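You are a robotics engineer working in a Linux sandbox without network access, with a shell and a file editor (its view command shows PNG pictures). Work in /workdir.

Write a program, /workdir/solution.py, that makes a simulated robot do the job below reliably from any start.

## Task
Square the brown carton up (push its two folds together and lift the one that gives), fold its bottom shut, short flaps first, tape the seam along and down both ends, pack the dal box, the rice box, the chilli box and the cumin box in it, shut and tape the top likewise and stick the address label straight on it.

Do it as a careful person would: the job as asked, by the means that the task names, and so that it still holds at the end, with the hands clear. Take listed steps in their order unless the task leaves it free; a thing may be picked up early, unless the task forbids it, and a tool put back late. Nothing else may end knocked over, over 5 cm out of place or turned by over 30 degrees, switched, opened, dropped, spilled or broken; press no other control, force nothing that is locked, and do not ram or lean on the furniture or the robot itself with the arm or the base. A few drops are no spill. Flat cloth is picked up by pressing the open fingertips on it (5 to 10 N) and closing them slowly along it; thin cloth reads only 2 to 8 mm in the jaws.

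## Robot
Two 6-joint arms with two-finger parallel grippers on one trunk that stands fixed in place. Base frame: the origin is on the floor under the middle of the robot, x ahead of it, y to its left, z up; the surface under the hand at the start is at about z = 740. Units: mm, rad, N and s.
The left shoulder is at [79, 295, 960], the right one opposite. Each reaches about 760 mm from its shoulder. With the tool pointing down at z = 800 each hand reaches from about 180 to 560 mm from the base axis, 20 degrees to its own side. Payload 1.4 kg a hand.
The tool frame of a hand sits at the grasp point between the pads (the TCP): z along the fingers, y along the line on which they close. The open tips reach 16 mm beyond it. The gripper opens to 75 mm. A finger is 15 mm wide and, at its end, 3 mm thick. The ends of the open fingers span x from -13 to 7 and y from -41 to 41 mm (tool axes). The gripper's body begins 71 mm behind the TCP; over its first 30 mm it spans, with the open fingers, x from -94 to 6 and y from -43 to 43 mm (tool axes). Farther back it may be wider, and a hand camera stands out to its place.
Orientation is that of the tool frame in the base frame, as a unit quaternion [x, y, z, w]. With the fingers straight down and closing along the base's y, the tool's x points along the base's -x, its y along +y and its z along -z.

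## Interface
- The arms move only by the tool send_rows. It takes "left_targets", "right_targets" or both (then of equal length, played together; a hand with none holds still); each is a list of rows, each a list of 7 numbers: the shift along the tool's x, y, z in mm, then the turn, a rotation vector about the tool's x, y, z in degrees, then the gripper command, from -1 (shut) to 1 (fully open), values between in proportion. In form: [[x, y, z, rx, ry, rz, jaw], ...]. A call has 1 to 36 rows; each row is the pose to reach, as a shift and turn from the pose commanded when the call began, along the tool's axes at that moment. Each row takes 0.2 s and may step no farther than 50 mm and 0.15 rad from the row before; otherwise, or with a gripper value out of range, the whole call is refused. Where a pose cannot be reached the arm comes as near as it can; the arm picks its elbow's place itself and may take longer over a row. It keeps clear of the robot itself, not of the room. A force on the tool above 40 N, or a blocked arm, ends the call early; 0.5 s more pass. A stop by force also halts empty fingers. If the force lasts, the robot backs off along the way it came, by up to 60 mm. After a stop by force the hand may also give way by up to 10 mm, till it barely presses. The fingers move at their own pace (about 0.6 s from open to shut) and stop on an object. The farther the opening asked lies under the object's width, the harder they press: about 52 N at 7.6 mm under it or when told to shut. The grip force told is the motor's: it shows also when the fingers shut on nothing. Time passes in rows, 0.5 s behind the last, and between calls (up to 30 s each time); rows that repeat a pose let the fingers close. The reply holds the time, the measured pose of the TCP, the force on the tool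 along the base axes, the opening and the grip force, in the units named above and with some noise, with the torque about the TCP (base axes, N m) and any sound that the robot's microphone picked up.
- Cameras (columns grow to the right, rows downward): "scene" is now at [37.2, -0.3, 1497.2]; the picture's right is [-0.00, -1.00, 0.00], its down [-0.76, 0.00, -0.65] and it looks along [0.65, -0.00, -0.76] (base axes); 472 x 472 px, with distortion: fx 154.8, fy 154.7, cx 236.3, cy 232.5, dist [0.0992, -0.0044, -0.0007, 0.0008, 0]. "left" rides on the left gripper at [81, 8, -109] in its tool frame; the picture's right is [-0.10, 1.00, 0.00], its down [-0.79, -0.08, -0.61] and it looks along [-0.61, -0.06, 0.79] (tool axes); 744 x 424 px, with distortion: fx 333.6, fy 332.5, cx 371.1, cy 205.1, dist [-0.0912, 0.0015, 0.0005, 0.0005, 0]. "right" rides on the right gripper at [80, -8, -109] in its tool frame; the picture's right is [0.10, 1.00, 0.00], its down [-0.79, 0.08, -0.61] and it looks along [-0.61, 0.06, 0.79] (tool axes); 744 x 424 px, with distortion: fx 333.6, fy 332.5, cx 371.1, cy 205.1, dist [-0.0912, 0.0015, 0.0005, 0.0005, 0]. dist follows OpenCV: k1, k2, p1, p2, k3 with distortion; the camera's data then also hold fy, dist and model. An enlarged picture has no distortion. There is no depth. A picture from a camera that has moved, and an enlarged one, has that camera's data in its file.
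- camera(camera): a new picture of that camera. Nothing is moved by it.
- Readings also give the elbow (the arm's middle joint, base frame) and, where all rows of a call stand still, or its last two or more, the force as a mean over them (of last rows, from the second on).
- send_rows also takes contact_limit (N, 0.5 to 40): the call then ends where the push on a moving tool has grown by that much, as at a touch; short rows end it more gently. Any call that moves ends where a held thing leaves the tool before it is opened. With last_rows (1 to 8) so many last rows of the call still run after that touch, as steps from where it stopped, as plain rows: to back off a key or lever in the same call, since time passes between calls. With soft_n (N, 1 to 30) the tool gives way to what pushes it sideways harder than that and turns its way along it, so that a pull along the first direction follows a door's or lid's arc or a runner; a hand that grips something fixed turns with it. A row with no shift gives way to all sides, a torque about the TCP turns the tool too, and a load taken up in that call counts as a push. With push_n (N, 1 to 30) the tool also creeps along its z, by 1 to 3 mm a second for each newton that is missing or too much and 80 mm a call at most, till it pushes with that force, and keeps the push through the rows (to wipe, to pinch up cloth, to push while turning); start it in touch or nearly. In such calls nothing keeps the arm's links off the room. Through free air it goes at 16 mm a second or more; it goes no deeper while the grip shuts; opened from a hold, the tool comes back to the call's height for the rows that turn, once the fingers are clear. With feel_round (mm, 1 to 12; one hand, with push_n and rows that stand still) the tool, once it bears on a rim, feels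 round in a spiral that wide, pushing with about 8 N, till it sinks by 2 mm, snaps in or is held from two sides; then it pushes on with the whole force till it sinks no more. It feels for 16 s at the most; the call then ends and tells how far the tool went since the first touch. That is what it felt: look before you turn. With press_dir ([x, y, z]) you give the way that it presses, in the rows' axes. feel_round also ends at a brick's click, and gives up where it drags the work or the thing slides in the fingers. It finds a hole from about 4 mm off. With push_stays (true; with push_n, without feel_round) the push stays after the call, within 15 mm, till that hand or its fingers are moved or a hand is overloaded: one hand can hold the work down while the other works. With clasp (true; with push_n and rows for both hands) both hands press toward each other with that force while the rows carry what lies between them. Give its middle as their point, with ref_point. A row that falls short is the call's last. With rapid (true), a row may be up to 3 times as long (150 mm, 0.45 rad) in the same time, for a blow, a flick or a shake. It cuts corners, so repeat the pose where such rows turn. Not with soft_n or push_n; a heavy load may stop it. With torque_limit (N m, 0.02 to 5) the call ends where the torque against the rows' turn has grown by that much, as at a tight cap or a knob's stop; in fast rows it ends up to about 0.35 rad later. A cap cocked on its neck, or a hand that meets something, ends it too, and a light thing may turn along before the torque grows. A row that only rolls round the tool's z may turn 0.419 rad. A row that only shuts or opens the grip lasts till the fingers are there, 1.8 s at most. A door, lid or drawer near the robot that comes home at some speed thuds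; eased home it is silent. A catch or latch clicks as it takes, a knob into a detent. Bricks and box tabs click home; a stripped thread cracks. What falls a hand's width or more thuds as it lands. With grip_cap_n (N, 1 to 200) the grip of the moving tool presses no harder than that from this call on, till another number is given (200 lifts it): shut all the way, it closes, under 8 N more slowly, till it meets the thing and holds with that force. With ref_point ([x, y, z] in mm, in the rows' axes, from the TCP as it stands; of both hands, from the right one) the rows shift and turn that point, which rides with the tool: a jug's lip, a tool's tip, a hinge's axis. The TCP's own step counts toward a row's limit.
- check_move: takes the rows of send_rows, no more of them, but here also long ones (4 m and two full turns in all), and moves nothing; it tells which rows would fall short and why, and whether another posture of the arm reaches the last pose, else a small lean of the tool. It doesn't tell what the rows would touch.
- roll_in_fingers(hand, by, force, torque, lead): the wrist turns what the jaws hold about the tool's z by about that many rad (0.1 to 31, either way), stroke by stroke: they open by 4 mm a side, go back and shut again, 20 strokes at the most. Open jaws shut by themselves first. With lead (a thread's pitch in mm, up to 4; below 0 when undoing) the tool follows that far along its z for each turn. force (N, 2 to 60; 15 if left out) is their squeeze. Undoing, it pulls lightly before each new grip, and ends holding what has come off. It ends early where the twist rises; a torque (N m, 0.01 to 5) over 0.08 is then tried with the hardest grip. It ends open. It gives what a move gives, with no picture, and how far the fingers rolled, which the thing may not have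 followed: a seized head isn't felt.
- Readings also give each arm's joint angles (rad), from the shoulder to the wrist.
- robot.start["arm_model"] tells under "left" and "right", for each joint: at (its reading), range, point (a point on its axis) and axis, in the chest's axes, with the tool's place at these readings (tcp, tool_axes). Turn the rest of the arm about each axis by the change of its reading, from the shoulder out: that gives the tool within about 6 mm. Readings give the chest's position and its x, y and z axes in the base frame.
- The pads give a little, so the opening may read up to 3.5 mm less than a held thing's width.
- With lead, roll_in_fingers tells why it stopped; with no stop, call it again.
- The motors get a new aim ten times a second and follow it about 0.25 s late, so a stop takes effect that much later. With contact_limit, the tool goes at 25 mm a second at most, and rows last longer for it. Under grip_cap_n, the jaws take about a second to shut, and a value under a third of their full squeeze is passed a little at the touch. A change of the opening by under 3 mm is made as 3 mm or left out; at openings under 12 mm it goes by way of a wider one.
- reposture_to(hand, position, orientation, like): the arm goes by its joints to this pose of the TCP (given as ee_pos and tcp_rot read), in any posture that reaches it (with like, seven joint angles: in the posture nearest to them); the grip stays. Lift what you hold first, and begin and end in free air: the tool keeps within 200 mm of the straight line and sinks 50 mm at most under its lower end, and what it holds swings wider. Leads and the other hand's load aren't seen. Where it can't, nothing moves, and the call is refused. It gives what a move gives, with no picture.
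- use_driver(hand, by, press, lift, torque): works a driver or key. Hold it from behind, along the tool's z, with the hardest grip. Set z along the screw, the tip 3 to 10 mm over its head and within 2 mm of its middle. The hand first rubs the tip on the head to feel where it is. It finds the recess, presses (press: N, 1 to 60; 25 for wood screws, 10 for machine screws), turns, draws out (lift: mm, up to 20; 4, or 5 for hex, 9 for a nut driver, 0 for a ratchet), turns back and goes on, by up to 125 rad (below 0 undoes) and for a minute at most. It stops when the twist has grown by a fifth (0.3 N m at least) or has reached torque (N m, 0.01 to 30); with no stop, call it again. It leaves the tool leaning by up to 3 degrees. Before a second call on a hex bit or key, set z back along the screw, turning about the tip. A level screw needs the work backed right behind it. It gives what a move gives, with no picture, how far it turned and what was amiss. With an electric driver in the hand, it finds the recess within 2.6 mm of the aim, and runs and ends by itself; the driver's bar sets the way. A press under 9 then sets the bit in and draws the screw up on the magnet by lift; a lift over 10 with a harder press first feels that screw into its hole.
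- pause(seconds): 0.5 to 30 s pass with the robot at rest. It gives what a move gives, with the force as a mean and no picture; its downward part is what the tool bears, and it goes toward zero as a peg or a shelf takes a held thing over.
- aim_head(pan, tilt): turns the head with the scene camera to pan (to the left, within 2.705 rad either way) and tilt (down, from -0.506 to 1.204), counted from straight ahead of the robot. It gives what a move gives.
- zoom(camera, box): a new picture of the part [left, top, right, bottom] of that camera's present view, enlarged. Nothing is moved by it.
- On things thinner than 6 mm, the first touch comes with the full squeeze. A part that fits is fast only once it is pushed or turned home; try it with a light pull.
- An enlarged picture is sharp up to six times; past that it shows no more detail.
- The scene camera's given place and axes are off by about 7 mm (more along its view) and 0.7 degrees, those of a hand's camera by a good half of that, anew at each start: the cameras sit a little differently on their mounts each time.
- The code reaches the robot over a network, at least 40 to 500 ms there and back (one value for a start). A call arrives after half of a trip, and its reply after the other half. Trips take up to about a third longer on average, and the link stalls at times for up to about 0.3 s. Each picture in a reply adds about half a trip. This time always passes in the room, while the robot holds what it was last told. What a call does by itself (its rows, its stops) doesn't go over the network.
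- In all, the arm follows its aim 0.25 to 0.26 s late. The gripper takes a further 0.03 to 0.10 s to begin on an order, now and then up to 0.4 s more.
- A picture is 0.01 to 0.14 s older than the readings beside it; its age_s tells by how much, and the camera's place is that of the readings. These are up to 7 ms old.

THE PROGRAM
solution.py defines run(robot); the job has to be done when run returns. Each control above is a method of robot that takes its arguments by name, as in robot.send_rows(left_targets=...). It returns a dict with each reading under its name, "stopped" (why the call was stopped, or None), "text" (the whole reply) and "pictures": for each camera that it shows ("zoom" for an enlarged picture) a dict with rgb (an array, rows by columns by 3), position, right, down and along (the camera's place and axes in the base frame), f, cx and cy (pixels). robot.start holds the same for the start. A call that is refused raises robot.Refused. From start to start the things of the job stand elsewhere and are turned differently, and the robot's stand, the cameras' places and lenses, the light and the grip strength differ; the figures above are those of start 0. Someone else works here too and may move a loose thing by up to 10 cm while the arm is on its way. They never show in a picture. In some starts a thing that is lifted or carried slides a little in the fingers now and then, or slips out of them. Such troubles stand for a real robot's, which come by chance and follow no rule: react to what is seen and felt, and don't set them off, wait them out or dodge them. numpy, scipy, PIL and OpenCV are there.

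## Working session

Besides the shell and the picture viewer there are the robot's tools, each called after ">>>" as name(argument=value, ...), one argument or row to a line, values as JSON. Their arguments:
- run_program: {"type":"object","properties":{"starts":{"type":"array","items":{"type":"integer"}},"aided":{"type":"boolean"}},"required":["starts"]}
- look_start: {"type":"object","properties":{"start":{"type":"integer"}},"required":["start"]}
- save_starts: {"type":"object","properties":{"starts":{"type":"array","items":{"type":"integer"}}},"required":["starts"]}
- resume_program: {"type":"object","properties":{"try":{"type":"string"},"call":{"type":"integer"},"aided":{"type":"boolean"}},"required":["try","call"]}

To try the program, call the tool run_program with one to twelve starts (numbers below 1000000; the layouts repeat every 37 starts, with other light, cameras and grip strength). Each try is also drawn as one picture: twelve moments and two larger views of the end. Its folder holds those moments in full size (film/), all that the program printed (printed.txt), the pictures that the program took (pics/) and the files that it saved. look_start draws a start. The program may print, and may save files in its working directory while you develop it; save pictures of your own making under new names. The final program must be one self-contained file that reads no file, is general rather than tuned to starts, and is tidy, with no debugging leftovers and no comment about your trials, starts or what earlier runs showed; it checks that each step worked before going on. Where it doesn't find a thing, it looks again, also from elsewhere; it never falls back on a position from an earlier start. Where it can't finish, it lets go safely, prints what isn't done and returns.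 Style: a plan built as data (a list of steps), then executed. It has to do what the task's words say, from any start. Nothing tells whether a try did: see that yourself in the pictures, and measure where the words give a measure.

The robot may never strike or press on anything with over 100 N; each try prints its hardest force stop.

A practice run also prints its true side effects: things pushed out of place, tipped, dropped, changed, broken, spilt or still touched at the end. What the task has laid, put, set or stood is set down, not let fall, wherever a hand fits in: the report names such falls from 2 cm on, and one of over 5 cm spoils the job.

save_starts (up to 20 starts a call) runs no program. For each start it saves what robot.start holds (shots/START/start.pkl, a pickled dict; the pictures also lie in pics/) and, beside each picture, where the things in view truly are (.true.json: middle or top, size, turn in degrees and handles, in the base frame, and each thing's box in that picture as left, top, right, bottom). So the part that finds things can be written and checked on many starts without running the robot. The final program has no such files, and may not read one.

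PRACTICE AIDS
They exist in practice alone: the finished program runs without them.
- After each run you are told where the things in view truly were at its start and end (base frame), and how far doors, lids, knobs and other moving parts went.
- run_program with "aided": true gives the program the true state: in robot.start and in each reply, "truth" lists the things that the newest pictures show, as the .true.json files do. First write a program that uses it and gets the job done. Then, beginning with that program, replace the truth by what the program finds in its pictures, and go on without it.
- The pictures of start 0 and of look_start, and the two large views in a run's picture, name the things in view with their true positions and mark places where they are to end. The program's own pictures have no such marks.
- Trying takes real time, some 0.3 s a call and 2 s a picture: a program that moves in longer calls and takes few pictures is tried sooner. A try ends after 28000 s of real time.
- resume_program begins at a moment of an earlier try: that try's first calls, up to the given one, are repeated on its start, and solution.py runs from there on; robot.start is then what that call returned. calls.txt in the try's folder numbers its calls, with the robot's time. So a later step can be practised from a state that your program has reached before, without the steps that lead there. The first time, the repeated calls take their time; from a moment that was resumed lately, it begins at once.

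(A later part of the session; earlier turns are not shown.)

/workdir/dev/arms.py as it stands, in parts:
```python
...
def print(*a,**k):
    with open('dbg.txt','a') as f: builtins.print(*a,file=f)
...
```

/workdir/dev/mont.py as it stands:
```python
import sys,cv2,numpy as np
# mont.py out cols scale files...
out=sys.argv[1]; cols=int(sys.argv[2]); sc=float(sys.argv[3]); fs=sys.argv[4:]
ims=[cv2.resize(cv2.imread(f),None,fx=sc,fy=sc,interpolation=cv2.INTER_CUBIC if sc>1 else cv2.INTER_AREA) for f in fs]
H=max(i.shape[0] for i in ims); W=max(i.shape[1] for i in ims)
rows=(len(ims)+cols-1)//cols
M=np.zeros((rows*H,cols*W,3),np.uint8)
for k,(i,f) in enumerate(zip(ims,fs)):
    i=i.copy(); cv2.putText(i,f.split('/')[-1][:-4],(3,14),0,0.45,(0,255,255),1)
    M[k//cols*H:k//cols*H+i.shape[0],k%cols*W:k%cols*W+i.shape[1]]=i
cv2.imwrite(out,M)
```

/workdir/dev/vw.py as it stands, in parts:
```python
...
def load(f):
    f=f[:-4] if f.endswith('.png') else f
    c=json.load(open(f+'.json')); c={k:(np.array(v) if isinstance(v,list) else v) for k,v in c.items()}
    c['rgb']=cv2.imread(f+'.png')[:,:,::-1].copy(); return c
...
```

View /workdir/v/a.png

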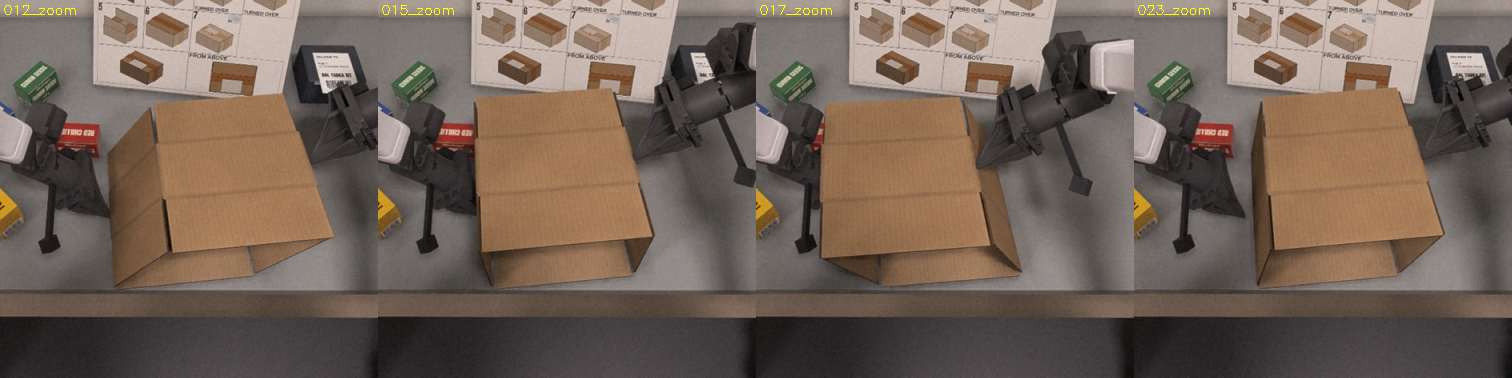

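```bash
cd /workdir; ls; ls dev runs; cat dev/kin.py; cat dev/arms.py; cat dev/e2.py; cat dev/mk.sh dev/last.sh
```

```text
dev
pics
runs
shots
solution.py
start0
tools_list.py
v
dev:
arms.py
e1.py
e2.py
e3.py
fitk.py
kin.py
last.sh
lib0.py
mk.sh
mont.py
t1.py
t2.py
vw.py

runs:
002_start1
004_start0
005_start0
006_start19
007_start19
008_start19
009_start19
010_start11
011_start11
012_start12
013_start12
014_start12
import numpy as np
from scipy.spatial.transform import Rotation as Rot
def Rq(q): return Rot.from_quat(q).as_matrix()
def rot(axis,a):
    axis=np.array(axis,float); return Rot.from_rotvec(axis/np.linalg.norm(axis)*a).as_matrix()
def unit(v):
    v=np.array(v,float); return v/np.linalg.norm(v)
def frame(z,y=None,x=None):
    z=unit(z)
    if y is None: y=np.cross(z,x)
    y=np.array(y,float); y=unit(y-z*(y@z))
    return np.column_stack([np.cross(y,z),y,z])
DOWN=frame([0,0,-1],[0,1,0])
SIDE={'left':1,'right':-1}
LO=np.array([-2.58309,-1.53589,0.03491,-1.53589,0.03491,-2.05949]); HI=np.array([3.01942,2.05949,3.05433,1.53589,3.10669,2.05949])
L1,L2,A2,L3,L4,OFF=264.0,252.25,0.2402,73.9,166.5,44.0
def fk(h,q,pts=False):
    s=SIDE[h]; B=np.array([60,300*s,960.])
    R1=rot([0,0,1],-s*q[0]); d=lambda a:R1@np.array([np.sin(a),0,np.cos(a)])
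    S=B+R1@[20,0,0]; E=S+L1*d(q[1]); F=E+L2*d(q[1]+q[2]-A2); a=q[1]+q[2]+q[3]; W=F+L3*d(a)
    R=R1@rot([0,1,0],a)@rot([1,0,0],-s*(q[4]-np.pi/2)*S5)@rot([0,0,1],-s*q[5])
    p=W+R@[OFF,0,L4]
    return (p,R,S,E,F,W) if pts else (p,R)
S5=1
def ik(h,p,R):
    s=SIDE[h]; B=np.array([60,300*s,960.])
    W=np.array(p)-R@[OFF,0,L4]-B
    hd=np.arctan2(W[1],W[0]); R1=rot([0,0,1],hd); M=R1.T@R; z=M[:,2]
    a=np.arctan2(z[0],z[2])
    if a<-0.8: a+=2*np.pi
    b=-np.arcsin(np.clip(z[1],-1,1))
    N=(rot([0,1,0],a)@rot([1,0,0],b)).T@M
    c=np.arctan2(N[1,0],N[0,0])
    r=np.hypot(W[0],W[1])-20-L3*np.sin(a); zz=W[2]-L3*np.cos(a); D=np.hypot(r,zz)
    ce=(D*D-L1*L1-L2*L2)/(2*L1*L2); e=np.arccos(np.clip(ce,-1,1))
    q2=np.arctan2(r,zz)-np.arctan2(L2*np.sin(e),L1+L2*np.cos(e)); q3=e+A2
    q=np.array([-s*hd,q2,q3,a-q2-q3,np.pi/2-s*b*S5,-s*c])
    m=min(np.min(q-LO),np.min(HI-q),(L1+L2-D)/100)
    return q,m
def q6(j): return np.array([j[0],j[1],j[3],j[4],j[5],j[6]])
import cv2, json, pickle, time
def look_pose(eye,target,up=(0,0,1),h='right'):
    """tool pose that puts the hand camera at eye, looking at target (picture upside down)"""
    s=SIDE[h]
    Ct=np.array([[-0.10*s,1,0],[-0.79,-0.08*s,-0.61],[-0.61,-0.06*s,0.79]]).T
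    u,_,vt=np.linalg.svd(Ct); Ct=u@vt
    a=unit(np.array(target,float)-eye); d=unit(np.array(up,float)-a*(np.array(up,float)@a))
    R=np.column_stack([np.cross(d,a),d,a])@Ct.T
    return np.array(eye,float)-R@[80.5,8*s,-109],R
class Arms:
    def __init__(s,robot):
        s.r=robot; s.last=robot.start; s.cmd={}
        for h in SIDE: s.sync(h)
        s.jaw={h:(1.0 if robot.start[h+'_grip_force']<2 and robot.start[h+'_finger_gap']>70 else -1.0) for h in SIDE}
    def pose(s,h): return np.array(s.last[h+'_ee_pos']),Rq(s.last[h+'_tcp_rot'])
    def sync(s,h): s.cmd[h]=s.pose(h)
    def F(s,h): return np.array(s.last[h+'_contact_force'])
    def path(s,wps,step=40,rstep=0.13,hold=0,**kw):
        rows={h:[] for h in SIDE if any(h in w for w in wps)}
        cur={h:s.cmd[h] for h in rows}; jaw=dict(s.jaw)
        for w in wps:
            n=1
            for h in rows:
                if h in w:
                    p,R=w[h][:2]; p0,R0=cur[h]
                    n=max(n,int(np.ceil(np.linalg.norm(np.array(p)-p0)/step-1e-6)),int(np.ceil(Rot.from_matrix(R0.T@R).magnitude()/rstep-1e-6)))
            for h in rows:
                p0,R0=cur[h]; p,R,*j=w.get(h,cur[h]); p=np.array(p,float)
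                if j: jaw[h]=j[0]
                rv=Rot.from_matrix(R0.T@R).as_rotvec()
                for i in range(1,n+1): rows[h].append((p0+(p-p0)*i/n,R0@Rot.from_rotvec(rv*i/n).as_matrix(),jaw[h]))
                cur[h]=(p,R)
        for h in rows:
            rows[h]+=[rows[h][-1]]*hold
            ms=[ik(h,r[0],r[1]) for r in rows[h]]; k=int(np.argmin([m[1] for m in ms]))
            if ms[k][1]<0: print('  !! unreachable',h,k,len(ms),rows[h][k][0].round(0),ms[k][0].round(2),round(ms[k][1],2))
        N=len(next(iter(rows.values())))
        for k in range(0,N,36):
            a={}
            for h in rows:
                p0,R0=s.cmd[h]
                a[h+'_targets']=[[float(v) for v in (*(R0.T@(p-p0)),*Rot.from_matrix(R0.T@R).as_rotvec(degrees=True),j)] for p,R,j in rows[h][k:k+36]]
                e=rows[h][k:k+36][-1]; s.cmd[h]=e[:2]; s.jaw[h]=e[2]
            s.last=s.r.send_rows(**a,**kw)
            with open('log.jsonl','a') as f: f.write(json.dumps({h:dict(qc=list(ik(h,*s.cmd[h])[0]),q=list(q6(s.last[h+'_joint angles'])),F=s.last[h+'_contact_force'],M=s.last[h+'_wrist_torque'],stop=s.last['stopped']) for h in SIDE})+'\n')
            extra=[l for l in s.last['text'].split('\n') if not l.startswith(('time','left_','right_','chest','head pan','left joints','right joints'))]
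            if extra or s.last['stopped']: print('  ##',s.last['stopped'],extra)
            if s.last['stopped'] or any('out of reach' in l for l in extra):
                for h in rows: s.sync(h)
                break
        return s.last
    def go(s,tg,**kw): return s.path([tg],**kw)
    def repo(s,h,p,R):
        q,m=ik(h,p,R)
        if m<0: print('  !! repo unreachable',h,np.round(p),q.round(2),m)
        s.last=s.r.reposture_to(hand=h,position=[float(v) for v in p],orientation=[float(v) for v in Rot.from_matrix(R).as_quat()],like=[float(v) for v in np.insert(q,2,0)])
        s.cmd[h]=(np.array(p,float),R)
    def rep(s,tag=''):
        o=[]
        for h in SIDE:
            p,R=s.pose(h); pc,Rc=s.cmd[h]
            o.append('%s p%s e%s r%s F%s g%.1f/%.0f'%(h[0],p.round(0),(p-pc).round(1),Rot.from_matrix(R@Rc.T).as_rotvec(degrees=True).round(1),s.F(h).round(1),s.last[h+'_finger_gap'],s.last[h+'_grip_force']))
        print('%s t=%.0f'%(tag,s.last['time']),' | '.join(o))
    def pic(s,cam): return s.r.camera(camera=cam)['pictures'][cam]
    def zoom(s,cam,box): return s.r.zoom(camera=cam,box=[int(b) for b in box])['pictures']['zoom']
def camR(c): return np.array([c['right'],c['down'],c['along']]).T
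def proj(c,P):
    X=(np.atleast_2d(P)-c['position'])@camR(c); x,y=X[:,0]/X[:,2],X[:,1]/X[:,2]; r2=x*x+y*y; k=c.get('dist',np.zeros(5))
    g=1+k[0]*r2+k[1]*r2*r2
    return np.column_stack([c['f']*(x*g+2*k[2]*x*y+k[3]*(r2+2*x*x))+c['cx'],c.get('fy',c['f'])*(y*g+k[2]*(r2+2*y*y)+2*k[3]*x*y)+c['cy']])
def zoom_at(A,c,P,half,cam='scene'):
    u=proj(c,P)[0]; H,W=c['rgb'].shape[:2]; w=half*c['f']/np.linalg.norm(np.array(P)-c['position']); hh=w*H/W
    return A.zoom(cam,[max(0,u[0]-w),max(0,u[1]-hh),min(W,u[0]+w),min(H,u[1]+hh)])
np.set_printoptions(suppress=True,linewidth=200)
def T(A,name,key=None):
    for t in A.last.get('truth',[]):
        if t['name']==name: return t if key is None else t.get(key)
def carton_state(A,tag='',box=None,cam=True):
    if box is not None: r=A.r.zoom(camera='scene',box=box)
    else: r=A.r.camera(camera='scene')
    o=[]
    for t in r.get('truth',[]):
        n=t['name']
        if n.startswith('brown'):
            n=''.join(w[0] for w in n.split()[2:]) or 'C'
            o.append('%s:%s'%(n,t['now']) if 'now' in t else '%s:%s/%s/%s'%(n,t.get('centre',t.get('top')),t.get('yaw'),t.get('tilt')))
    print('   ',tag,' '.join(o)); A.truth=r.get('truth',[])
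    return r
def tipped(tip,R,ext=16): return np.array(tip,float)-R@[-3,0,ext],R

def jac(h,q):
    p,R=fk(h,q); J=np.zeros((6,6))
    for i in range(6):
        d=np.zeros(6); d[i]=1e-5; p2,R2=fk(h,q+d); J[:3,i]=(p2-p)/1e-5/1000; J[3:,i]=Rot.from_matrix(R2@R.T).as_rotvec()/1e-5
    return J
KP=np.array([80,80,80,10,10,10.])
def forced(h,p,R,F,at=None):
    """command that leaves the tool at (p,R) while it pushes with F"""
    q,_=ik(h,p,R); F=np.array(F,float); M=np.zeros(3) if at is None else np.cross((np.array(at)-p)/1000,F)
    return fk(h,q+jac(h,q).T@np.r_[F,M]/KP)
def tstate(A):
    o=[]
    for t in A.last.get('truth',[]):
        n=t['name']
        if n.startswith('brown') and not n.endswith('inside'):
            n=''.join(w[0] for w in n.split()[2:]) or 'C'
            o.append('%s:%s'%(n,t['now']) if 'now' in t else '%s:%s/%s/%s'%(n,t.get('centre'),t.get('yaw'),t.get('tilt')))
    return ' '.join(sorted(o))
import builtins
def print(*a,**k):
    with open('dbg.txt','a') as f: builtins.print(*a,file=f)
def hand_pts(gap=0,h='right'):
    P=[]
    for z,x0,t in ((16,-6,3),(0,-22,5),(-20,-42,13),(-40,-65,25),(-50,-94,28),(-65,-94,28)):
        for x in np.linspace(x0,7,4):
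            for s in (1,-1): P+=[[x,s*(gap/2+t),z],[x,s*gap/2,z]]
    P+=[[x,y,z] for x in np.linspace(-94,6,5) for y in (-43,-20,20,43) for z in (-70,-88)]
    P+=[[-44+30*np.cos(a),30*np.sin(a),z] for a in np.arange(0,6.28,0.785) for z in (-110,-140,-170,-195)]
    P+=[[x,8*SIDE[h]+y,z] for x in (65,95) for y in(-12,12) for z in (-105,-132)]+[[30,0,-120]]
    return np.array(P,float)
def box_dist(P,c,size,yaw):
    Q=np.abs((P-c)@rot([0,0,1],yaw))-np.array(size)/2
    return (np.linalg.norm(np.maximum(Q,0),axis=1)+np.minimum(Q.max(1),0)).min()
def truth_of(s):
    th={}
    for cc in ['scene','right','left']:
        for t in json.load(open('/workdir/shots/%d/pics/000_%s.true.json'%(s,cc)))['things']: th[t['name']]=t
    return th
def run(robot):
    A=Arms(robot); robot.aim_head(pan=0,tilt=0.95)
    t=T(A,'brown carton inside'); Rz=rot([0,0,1],np.radians(t['yaw']+90)); C=np.array(t['top'])*[1,1,0]+Rz@[44.5,0,0]
    W=lambda y,z:C+Rz@[0,y,z]
    RL=Rz@rot([1,0,0],np.radians(-40))@DOWN;RR=Rz@rot([1,0,0],np.radians(35))@DOWN
    A.go({'left':(*tipped(W(135,800),RL),-1),'right':(*tipped(W(-310,800),RR),-1)},hold=2)
    c=A.pic('scene'); u=proj(c,W(-40,820))[0]; BOX=[int(v) for v in (u[0]-95,u[1]-95,u[0]+95,u[1]+95)]
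    A.go({'left':tipped(W(135,736),RL),'right':tipped(W(-310,736),RR)},step=15,hold=2); A.rep()
    z0={h:736+A.pose(h)[0][2]-A.cmd[h][0][2] for h in SIDE}; print(z0)
    def cmd(th,P,out=0):
        t=np.radians(th); r=170-min(th,40)*0.3; Q=W(-120-r*np.cos(t)-out,z0['right']-1+r*np.sin(t)); u=unit(W(120,742)-Q)
        R=rot(Rz[:,0],np.radians(min(20,th/3)))@RR
        return {'left':forced('left',*tipped(W(121,z0['left']),RL),-P*u*[1,1,0]-[0,0,3]),'right':forced('right',*tipped(Q,R),u*P)}
    A.path([cmd(2,0,15),cmd(2,3)],step=6,hold=1); A.go(cmd(2,20),step=12); A.rep(); print(tstate(A))
    th0,P0=2,20
    for th,P in ((9,20),(25,7),(60,2),(90,1),(110,1)):
        n=int((th-th0)/3)
        A.path([cmd(th0+(th-th0)*i/n,P0+(P-P0)*i/n) for i in range(1,n+1)],hold=1); th0,P0=th,P; A.rep('th%d'%th); print('    ',tstate(A)[:130])
        if th>=60: carton_state(A,'',BOX)
    for th in (100,90,80,70):
        A.go(cmd(th,0),step=15,hold=1); print(th,'    ',tstate(A)[:130])
    carton_state(A,'',BOX)
#!/bin/bash
cat /workdir/dev/kin.py /workdir/dev/arms.py "$@" > /workdir/solution.py
#!/bin/bash
# montage of the newest run's zooms: last.sh cols scale [pattern] [tail n]
cd /workdir; d=$(ls -d runs/* | sort | tail -1); echo $d
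python3 dev/mont.py v/a.png $1 $2 $(ls $d/pics/*${3:-zoom}*.png | tail -${4:-99})
```

```bash
cd /workdir; ls runs/014_start12 runs/014_start12/pics runs/002_start1/pics runs/004_start0/pics runs/005_start0/pics v; cat runs/014_start12/dbg.txt; nproc; free -g
```

```text
runs/002_start1/pics:
000_left.json
000_left.png
000_right.json
000_right.png
000_scene.json
000_scene.png

runs/004_start0/pics:
000_left.json
000_left.png
000_right.json
000_right.png
000_scene.json
000_scene.png
003_scene.json
003_scene.png
004_zoom.json
004_zoom.png
005_zoom.json
005_zoom.png
006_zoom.json
006_zoom.png
007_zoom.json
007_zoom.png
008_zoom.json
008_zoom.png

runs/005_start0/pics:
000_left.json
000_left.png
000_right.json
000_right.png
000_scene.json
000_scene.png
003_right.json
003_right.png
004_zoom.json
004_zoom.png
006_right.json
006_right.png
007_zoom.json
007_zoom.png
010_right.json
010_right.png
011_zoom.json
011_zoom.png
013_right.json
013_right.png
014_zoom.json
014_zoom.png
016_right.json
016_right.png
017_zoom.json
017_zoom.png
020_right.json
020_right.png
021_zoom.json
021_zoom.png
023_left.json
023_left.png
024_zoom.json
024_zoom.png

runs/014_start12:
calls.txt
dbg.txt
film
film.png
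log.jsonl
pics
printed.txt
solution.py

runs/014_start12/pics:
000_left.json
000_left.png
000_right.json
000_right.png
000_scene.json
000_scene.png
003_scene.json
003_scene.png
012_zoom.json
012_zoom.png
015_zoom.json
015_zoom.png
017_zoom.json
017_zoom.png
023_zoom.json
023_zoom.png

v:
a.png
b.png
 t=7 l p[364. 113. 756.] e[0.5 0.6 7.3] r[-0.3  0.1  0.2] F[-0.9  3.4  4.4] g0.0/39 | r p[ 404. -352.  757.] e[ 0.3 -1.5  7.8] r[-0.1  0.  -0.1] F[-0.1 -0.3  3.3] g0.0/38
{'left': np.float64(743.3432889100961), 'right': np.float64(743.7935672913761)}
 t=12 l p[364.  96. 757.] e[ -7.3  48.6 -31.2] r[11.8  3.6  4.6] F[-2.4 17.4  4.4] g0.0/39 | r p[ 400. -324.  763.] e[ 22.3 -68.1 -32.1] r[-14.7  -9.9   3.1] F[ -0.8 -16.8   1.3] g0.0/38
C:[378.0, -29.0, 742.0]/-84.0/0 bbf:0.0 btf:0.0 bw:178.0 fbf:0.0 ftf:0.0 lbf:0.0 ltf:0.0 lw:2.0
th9 t=14 l p[364.  96. 757.] e[ -7.3  48.4 -31.1] r[11.8  3.6  4.6] F[-1.6 17.1  3.9] g0.0/38 | r p[ 399. -323.  778.] e[ 19.2 -67.3 -33.8] r[-15.5  -9.3   3.2] F[  3.2 -17.3   0.1] g0.0/38
     C:[378.0, -29.0, 742.0]/-85.0/0 bbf:0.0 btf:0.0 bw:172.9 fbf:0.0 ftf:0.0 lbf:0.0 ltf:0.0 lw:7.1
th25 t=16 l p[365.  98. 756.] e[-1.1 14.6 -4.1] r[3.1 0.8 1.1] F[-0.5  6.4  4.4] g0.0/39 | r p[ 398. -322.  811.] e[  3.2 -35.4 -18.7] r[-8.8 -2.4  2. ] F[ 1.2 -7.   0.6] g0.0/39
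     C:[377.0, -29.0, 748.0]/-85.0/3 bbf:0.0 btf:0.0 bw:168.3 fbf:0.0 ftf:0.0 lbf:0.0 ltf:0.0 lw:11.7
th60 t=19 l p[365. 100. 755.] e[2.4 1.8 5.2] r[-0.5 -0.4 -0.1] F[-1.2  2.2  3.4] g0.0/38 | r p[ 397. -253.  900.] e[  2.9 -12.8  11.8] r[-1.1 -0.7 -1.6] F[ 0.9 -7.5  6.7] g0.0/39
     C:[379.0, -29.0, 742.0]/-84.0/0 bbf:0.0 btf:0.0 bw:122.0 fbf:0.0 ftf:0.0 lbf:0.0 ltf:0.0 lw:58.0
     C:[379.0, -29.0, 742.0]/-84.0/0 i:[335.0, -34.0, 829.0]/-84.0/None lw:58.0 ltf:0.0 lbf:0.0 rbf:-0.0 bw:122.0 rtf:-0.0 bbf:0.0 ftf:0.0 fbf:0.0
th90 t=23 l p[365. 100. 755.] e[ 3.3 -1.   7. ] r[-1.2 -0.6 -0.3] F[-0.6  2.   4.3] g0.0/39 | r p[ 388. -161.  928.] e[ 0.4  2.9 18.6] r[ 3.4  0.8 -1.2] F[ 1.  -2.   4.8] g0.0/38
     C:[379.0, -30.0, 743.0]/-84.0/1 bbf:0.0 bw:87.9 fbf:0.0 ftf:0.0 lbf:0.0 ltf:0.0 lw:92.1 rbf:-0.0 rtf:-0.0
     C:[379.0, -30.0, 743.0]/-84.0/1 i:[335.0, -35.0, 830.0]/-84.0/None lw:92.1 rw:92.1 ltf:0.0 lbf:0.0 rbf:-0.0 bw:87.9 rtf:-0.0 bbf:0.0 ftf:0.0
th110 t=26 l p[365. 100. 755.] e[ 3.3 -1.2  7.1] r[-1.2 -0.3  0.2] F[-0.3  3.1  3.6] g0.0/39 | r p[ 381. -108.  913.] e[-1.9  2.3 13.8] r[ 2.8  0.8 -0.3] F[ 0.2 -1.5  3.9] g0.0/38
     C:[380.0, -47.0, 747.0]/-85.0/2 bbf:0.0 btf:0.0 bw:61.8 lbf:0.0 ltf:2.8 lw:118.2 rbf:-0.0 rtf:-0.0 rw:118.2
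     C:[380.0, -47.0, 747.0]/-85.0/2 i:[336.0, -55.0, 834.0]/-85.0/None lw:118.2 rw:118.2 lbf:0.0 ltf:2.8 rbf:-0.0 rtf:-0.0 bw:61.8 bbf:0.0 btf:0.0
100      C:[380.0, -47.0, 742.0]/-85.0/0 bbf:0.0 btf:0.0 bw:72.3 lbf:0.0 ltf:1.3 lw:107.7 rbf:-0.0 rtf:-0.0 rw:107.7
90      C:[380.0, -47.0, 742.0]/-85.0/0 bbf:0.0 btf:0.0 bw:82.0 lbf:0.0 ltf:1.3 lw:98.0 rbf:-0.0 rtf:-0.0 rw:98.0
80      C:[380.0, -47.0, 742.0]/-85.0/0 bbf:0.0 btf:0.0 bw:91.0 lbf:0.0 ltf:1.3 lw:89.0 rbf:-0.0 rtf:-0.0 rw:89.0
70      C:[380.0, -47.0, 742.0]/-85.0/0 bbf:0.0 btf:0.0 bw:100.1 lbf:0.0 ltf:1.3 lw:79.9 rbf:-0.0 rtf:-0.0 rw:79.9
     C:[380.0, -47.0, 742.0]/-85.0/0 i:[336.0, -51.0, 828.0]/-85.0/None lw:79.9 rw:79.9 lbf:0.0 ltf:1.3 rbf:-0.0 bw:100.1 rtf:-0.0 bbf:0.0 btf:0.0
2
               total        used        free      shared  buff/cache   available
Mem:               3           0           3           0           0           3
Swap:              0           0           0
```

View /workdir/start0/pics/000_scene.png

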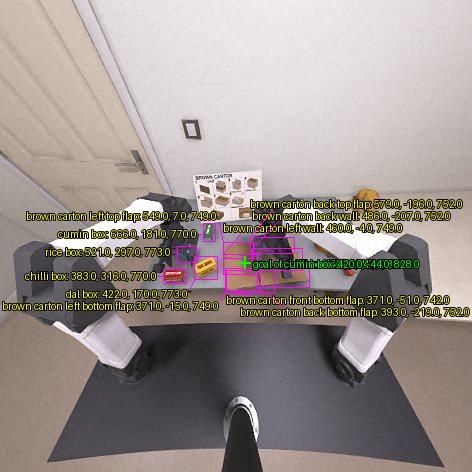

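```bash
cd /workdir; python3 dev/mont.py v/a.png 2 1 runs/005_start0/pics/0{04,07,11,14}_zoom.png;  python3 dev/mont.py v/b.png 2 1 runs/005_start0/pics/0{17,21,24}_zoom.png; cat dev/mont.py dev/vw.py
```

```text
import sys,cv2,numpy as np
# mont.py out cols scale files...
out=sys.argv[1]; cols=int(sys.argv[2]); sc=float(sys.argv[3]); fs=sys.argv[4:]
ims=[cv2.resize(cv2.imread(f),None,fx=sc,fy=sc,interpolation=cv2.INTER_CUBIC if sc>1 else cv2.INTER_AREA) for f in fs]
H=max(i.shape[0] for i in ims); W=max(i.shape[1] for i in ims)
rows=(len(ims)+cols-1)//cols
M=np.zeros((rows*H,cols*W,3),np.uint8)
for k,(i,f) in enumerate(zip(ims,fs)):
    i=i.copy(); cv2.putText(i,f.split('/')[-1][:-4],(3,14),0,0.45,(0,255,255),1)
    M[k//cols*H:k//cols*H+i.shape[0],k%cols*W:k%cols*W+i.shape[1]]=i
cv2.imwrite(out,M)
import sys; sys.path.insert(0,'/workdir/dev')
exec(open('/workdir/dev/kin.py').read()); exec(open('/workdir/dev/arms.py').read())
def load(f):
    f=f[:-4] if f.endswith('.png') else f
    c=json.load(open(f+'.json')); c={k:(np.array(v) if isinstance(v,list) else v) for k,v in c.items()}
    c['rgb']=cv2.imread(f+'.png')[:,:,::-1].copy(); return c
def ortho(c,O,U,V,ur,vr,s=2,grid=20):
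    us=np.arange(ur[0],ur[1],1/s); vs=np.arange(vr[0],vr[1],1/s)
    P=np.array(O,float)+us[None,:,None]*np.array(U,float)+vs[:,None,None]*np.array(V,float)
    m=proj(c,P.reshape(-1,3)).reshape(len(vs),len(us),2).astype(np.float32)
    im=cv2.remap(c['rgb'],m[...,0],m[...,1],cv2.INTER_CUBIC)[:,:,::-1].copy()
    if grid:
        o=im.copy()
        for u in range(int(np.ceil(ur[0]/grid))*grid,int(ur[1]),grid):
            x=int((u-ur[0])*s); cv2.line(o,(x,0),(x,im.shape[0]),(255,255,0),1); cv2.putText(im,str(u),(x+1,10),0,0.33,(0,255,255),1)
        for v in range(int(np.ceil(vr[0]/grid))*grid,int(vr[1]),grid):
            y=int((v-vr[0])*s); cv2.line(o,(0,y),(im.shape[1],y),(255,255,0),1); cv2.putText(im,str(v),(0,y-1),0,0.33,(0,255,255),1)
        im=cv2.addWeighted(im,0.8,o,0.2,0)
    return im
def ray(c,u):
    u=np.atleast_2d(np.array(u,float)); k=c.get('dist',np.zeros(5))
    K=np.array([[c['f'],0,c['cx']],[0,c.get('fy',c['f']),c['cy']],[0,0,1]])
    x=cv2.undistortPoints(u.reshape(-1,1,2),K,k).reshape(-1,2)
    d=np.column_stack([x,np.ones(len(x))])@camR(c).T
    return d/np.linalg.norm(d,axis=1)[:,None]
def onz(c,u,z):
    d=ray(c,u); return c['position']+d*((z-c['position'][2])/d[:,2])[:,None]
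```

View /workdir/v/a.png

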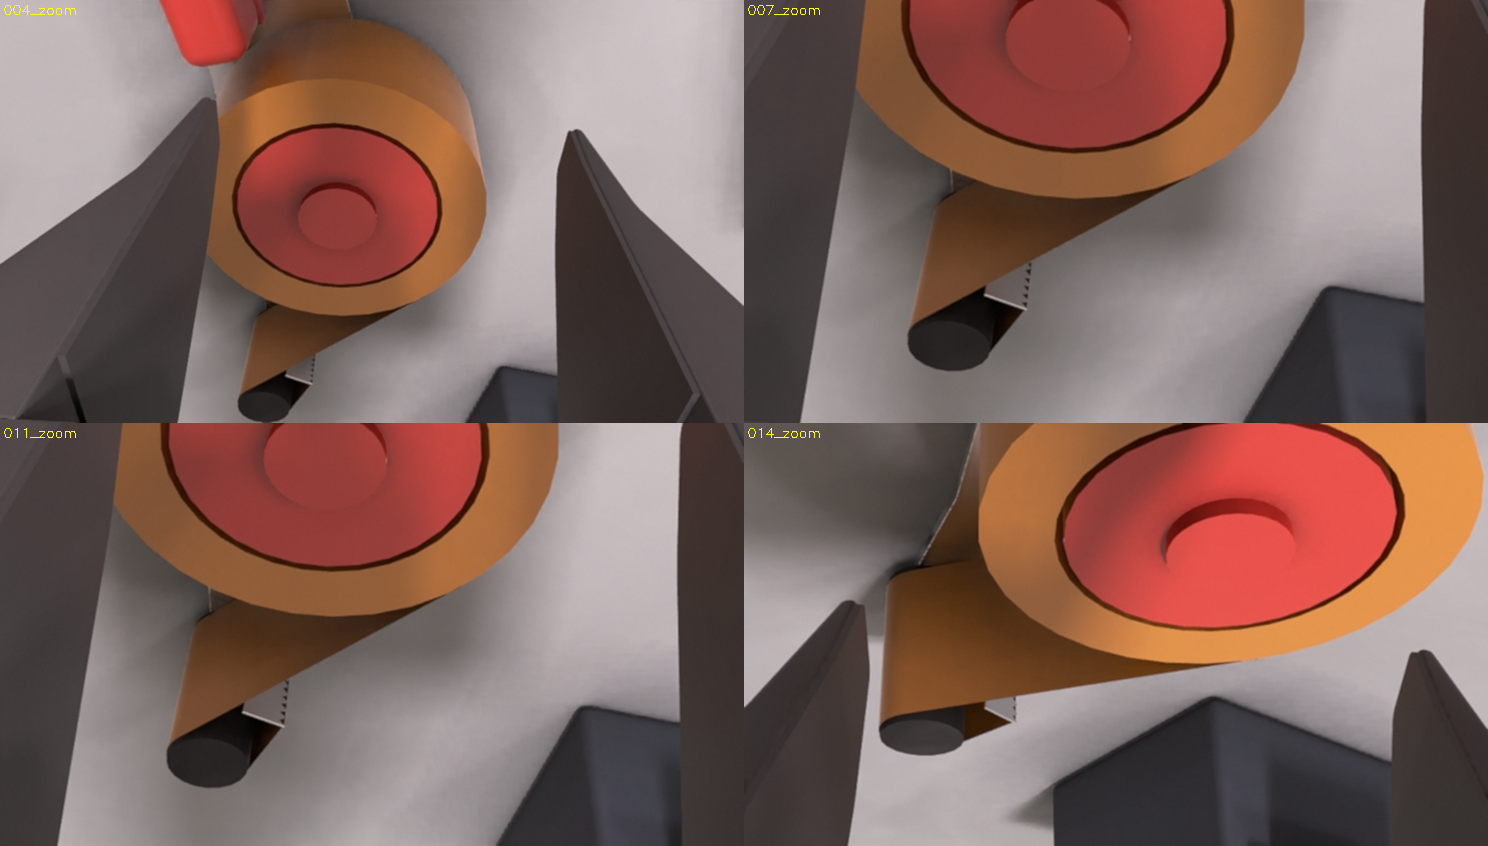

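View /workdir/v/b.png

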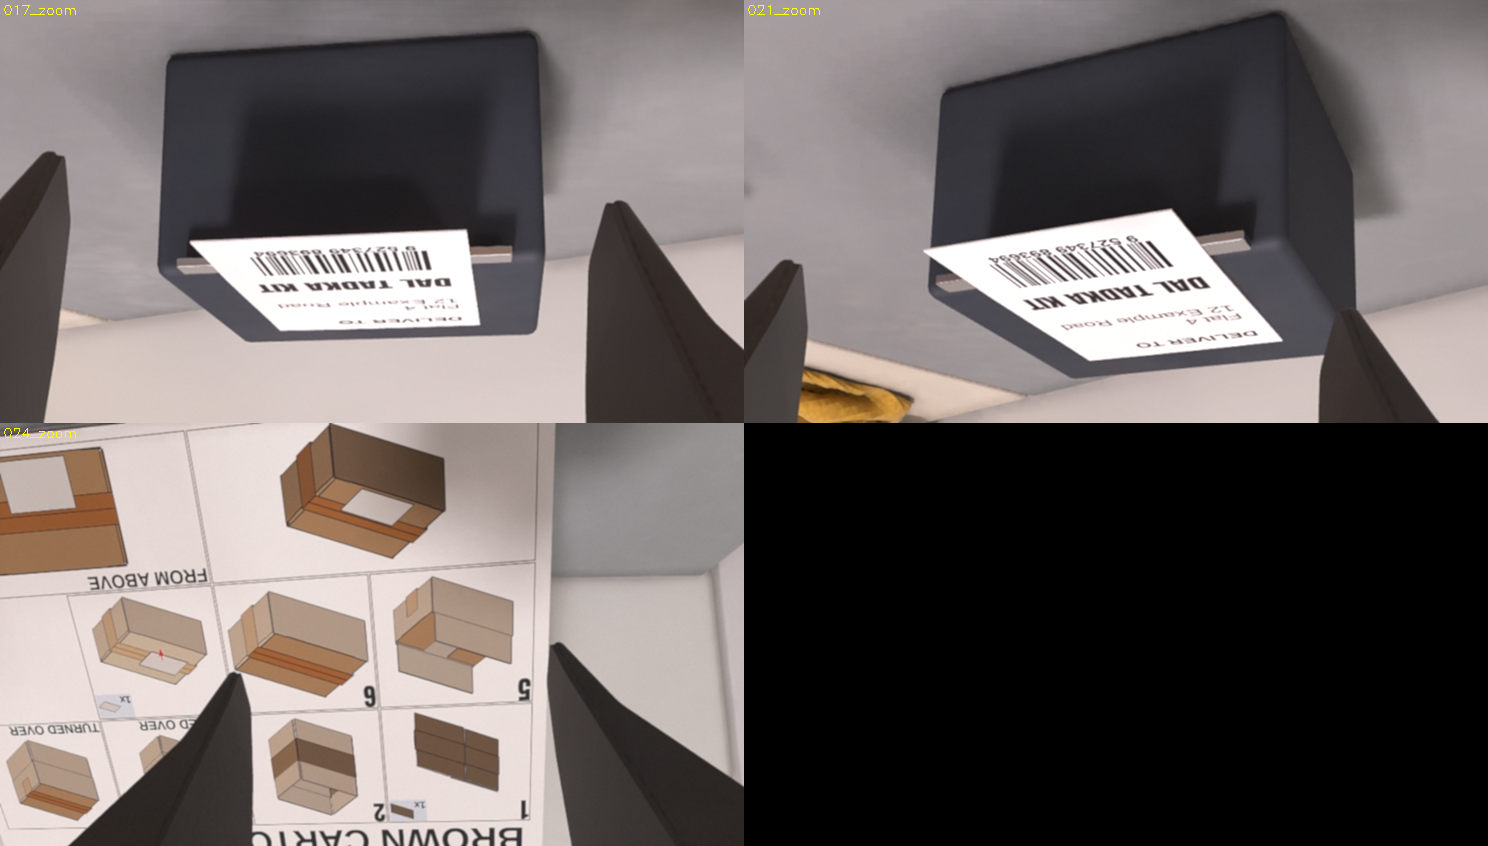

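View /workdir/runs/014_start12/film.png

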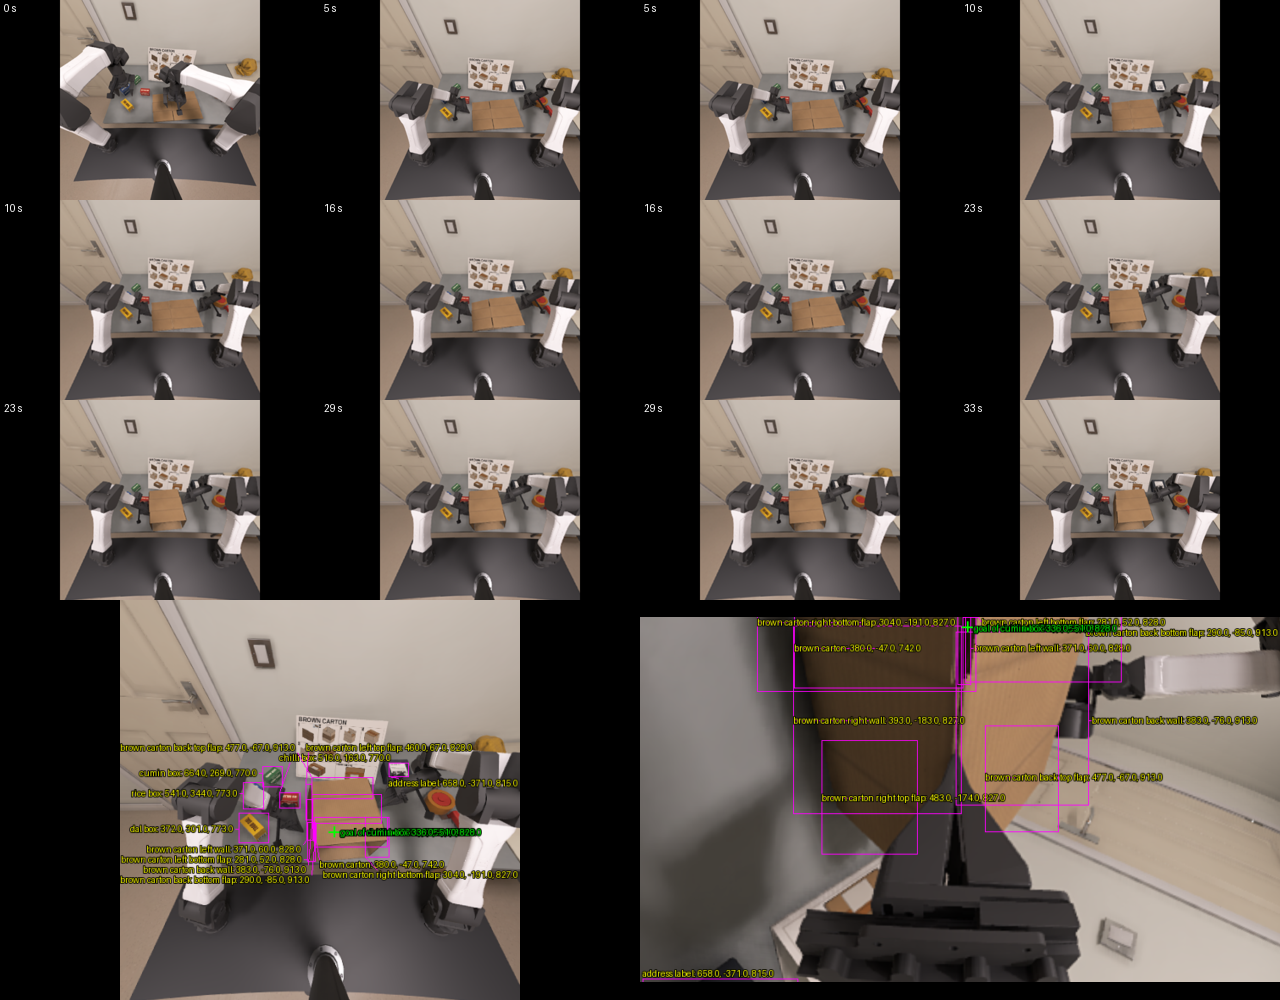

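```bash
cd /workdir; cat runs/014_start12/calls.txt; python3 - <<'E'
import json
for t in json.load(open('shots/12/pics/000_scene.true.json'))['things']:
    print({k:v for k,v in t.items() if k!='box'})
E
```

```text
1 1.2 s aim_head
2 4.3 s send_rows
3 4.6 s camera
4 7.0 s send_rows
5 9.7 s send_rows
6 12.0 s send_rows
7 13.6 s send_rows
8 15.8 s send_rows
9 19.1 s send_rows
10 19.5 s zoom
11 22.8 s send_rows
12 23.2 s zoom
13 25.6 s send_rows
14 25.9 s zoom
15 27.6 s send_rows
16 29.1 s send_rows
17 30.5 s send_rows
18 32.0 s send_rows
19 32.3 s zoom
{'name': 'brown carton', 'centre': [379.0, -32.0, 742.0], 'size': [240.0, 101.0, 4.0], 'yaw': -85.0, 'tilt': 0, 'foot_top_z': [740.0, 743.0]}
{'name': 'dal box', 'centre': [372.0, 301.0, 773.0], 'size': [100.0, 50.0, 66.0], 'yaw': 47.0, 'tilt': 0, 'foot_top_z': [740.0, 806.0]}
{'name': 'brown carton inside', 'top': [335.0, -36.0, 828.0], 'size': [228.0, 158.0], 'yaw': -85.0}
{'name': 'rice box', 'centre': [541.0, 344.0, 773.0], 'size': [100.0, 50.0, 66.0], 'yaw': 143.0, 'tilt': 0, 'foot_top_z': [740.0, 806.0]}
{'name': 'chilli box', 'centre': [516.0, 163.0, 770.0], 'size': [85.0, 45.0, 60.0], 'yaw': 87.0, 'tilt': 0, 'foot_top_z': [740.0, 800.0]}
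{'name': 'cumin box', 'centre': [664.0, 269.0, 770.0], 'size': [85.0, 45.0, 60.0], 'yaw': -35.0, 'tilt': 0, 'foot_top_z': [740.0, 800.0]}
{'name': 'address label', 'centre': [658.0, -371.0, 815.0], 'size': [76.0, 114.0, 0.0], 'yaw': -91.0, 'tilt': 0, 'foot_top_z': [814.0, 816.0]}
{'name': 'brown carton left bottom flap', 'centre': [286.0, -6.0, 749.0], 'handles': [[254.0, -36.0, 750.0]], 'moves': 'turns', 'axis': [0.09, -1.0, 0.03], 'pivot': [329.0, -2.0, 749.0], 'now': 0.0, 'shut_open': [90.0, 0.0]}
{'name': 'brown carton front bottom flap', 'centre': [286.0, -41.0, 742.0], 'handles': [[247.0, -5.0, 742.0]], 'moves': 'turns', 'axis': [-0.09, 1.0, 0.0], 'pivot': [329.0, -37.0, 742.0], 'now': 0.0, 'shut_open': [90.0, 0.0]}
{'name': 'brown carton left wall', 'centre': [376.0, 3.0, 749.0], 'moves': 'turns', 'axis': [-1.0, -0.09, 0.0], 'pivot': [384.0, -82.0, 750.0], 'now': 2.0, 'shut_open': [90.0, 0.0]}
{'name': 'brown carton back bottom flap', 'centre': [301.0, -210.0, 752.0], 'handles': [[270.0, -252.0, 752.0]], 'moves': 'turns', 'axis': [0.09, -1.0, 0.0], 'pivot': [344.0, -206.0, 752.0], 'now': 0.0, 'shut_open': [90.0, 0.0]}
{'name': 'brown carton back wall', 'centre': [394.0, -202.0, 752.0], 'moves': 'turns', 'axis': [-1.0, -0.09, 0.0], 'pivot': [405.0, -321.0, 750.0], 'now': 178.0, 'shut_open': [90.0, 0.0]}
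{'name': 'brown carton left top flap', 'centre': [465.0, 11.0, 749.0], 'handles': [[500.0, 14.0, 749.0]], 'moves': 'turns', 'axis': [-0.09, 1.0, -0.03], 'pivot': [422.0, 7.0, 749.0], 'now': 0.0, 'shut_open': [90.0, 0.0]}
{'name': 'brown carton front top flap', 'centre': [473.0, -24.0, 742.0], 'handles': [[507.0, -21.0, 742.0]], 'moves': 'turns', 'axis': [0.09, -1.0, 0.0], 'pivot': [430.0, -28.0, 742.0], 'now': 0.0, 'shut_open': [90.0, 0.0]}
{'name': 'brown carton back top flap', 'centre': [488.0, -193.0, 752.0], 'handles': [[522.0, -190.0, 752.0]], 'moves': 'turns', 'axis': [-0.09, 1.0, 0.0], 'pivot': [445.0, -197.0, 752.0], 'now': 0.0, 'shut_open': [90.0, 0.0]}
```

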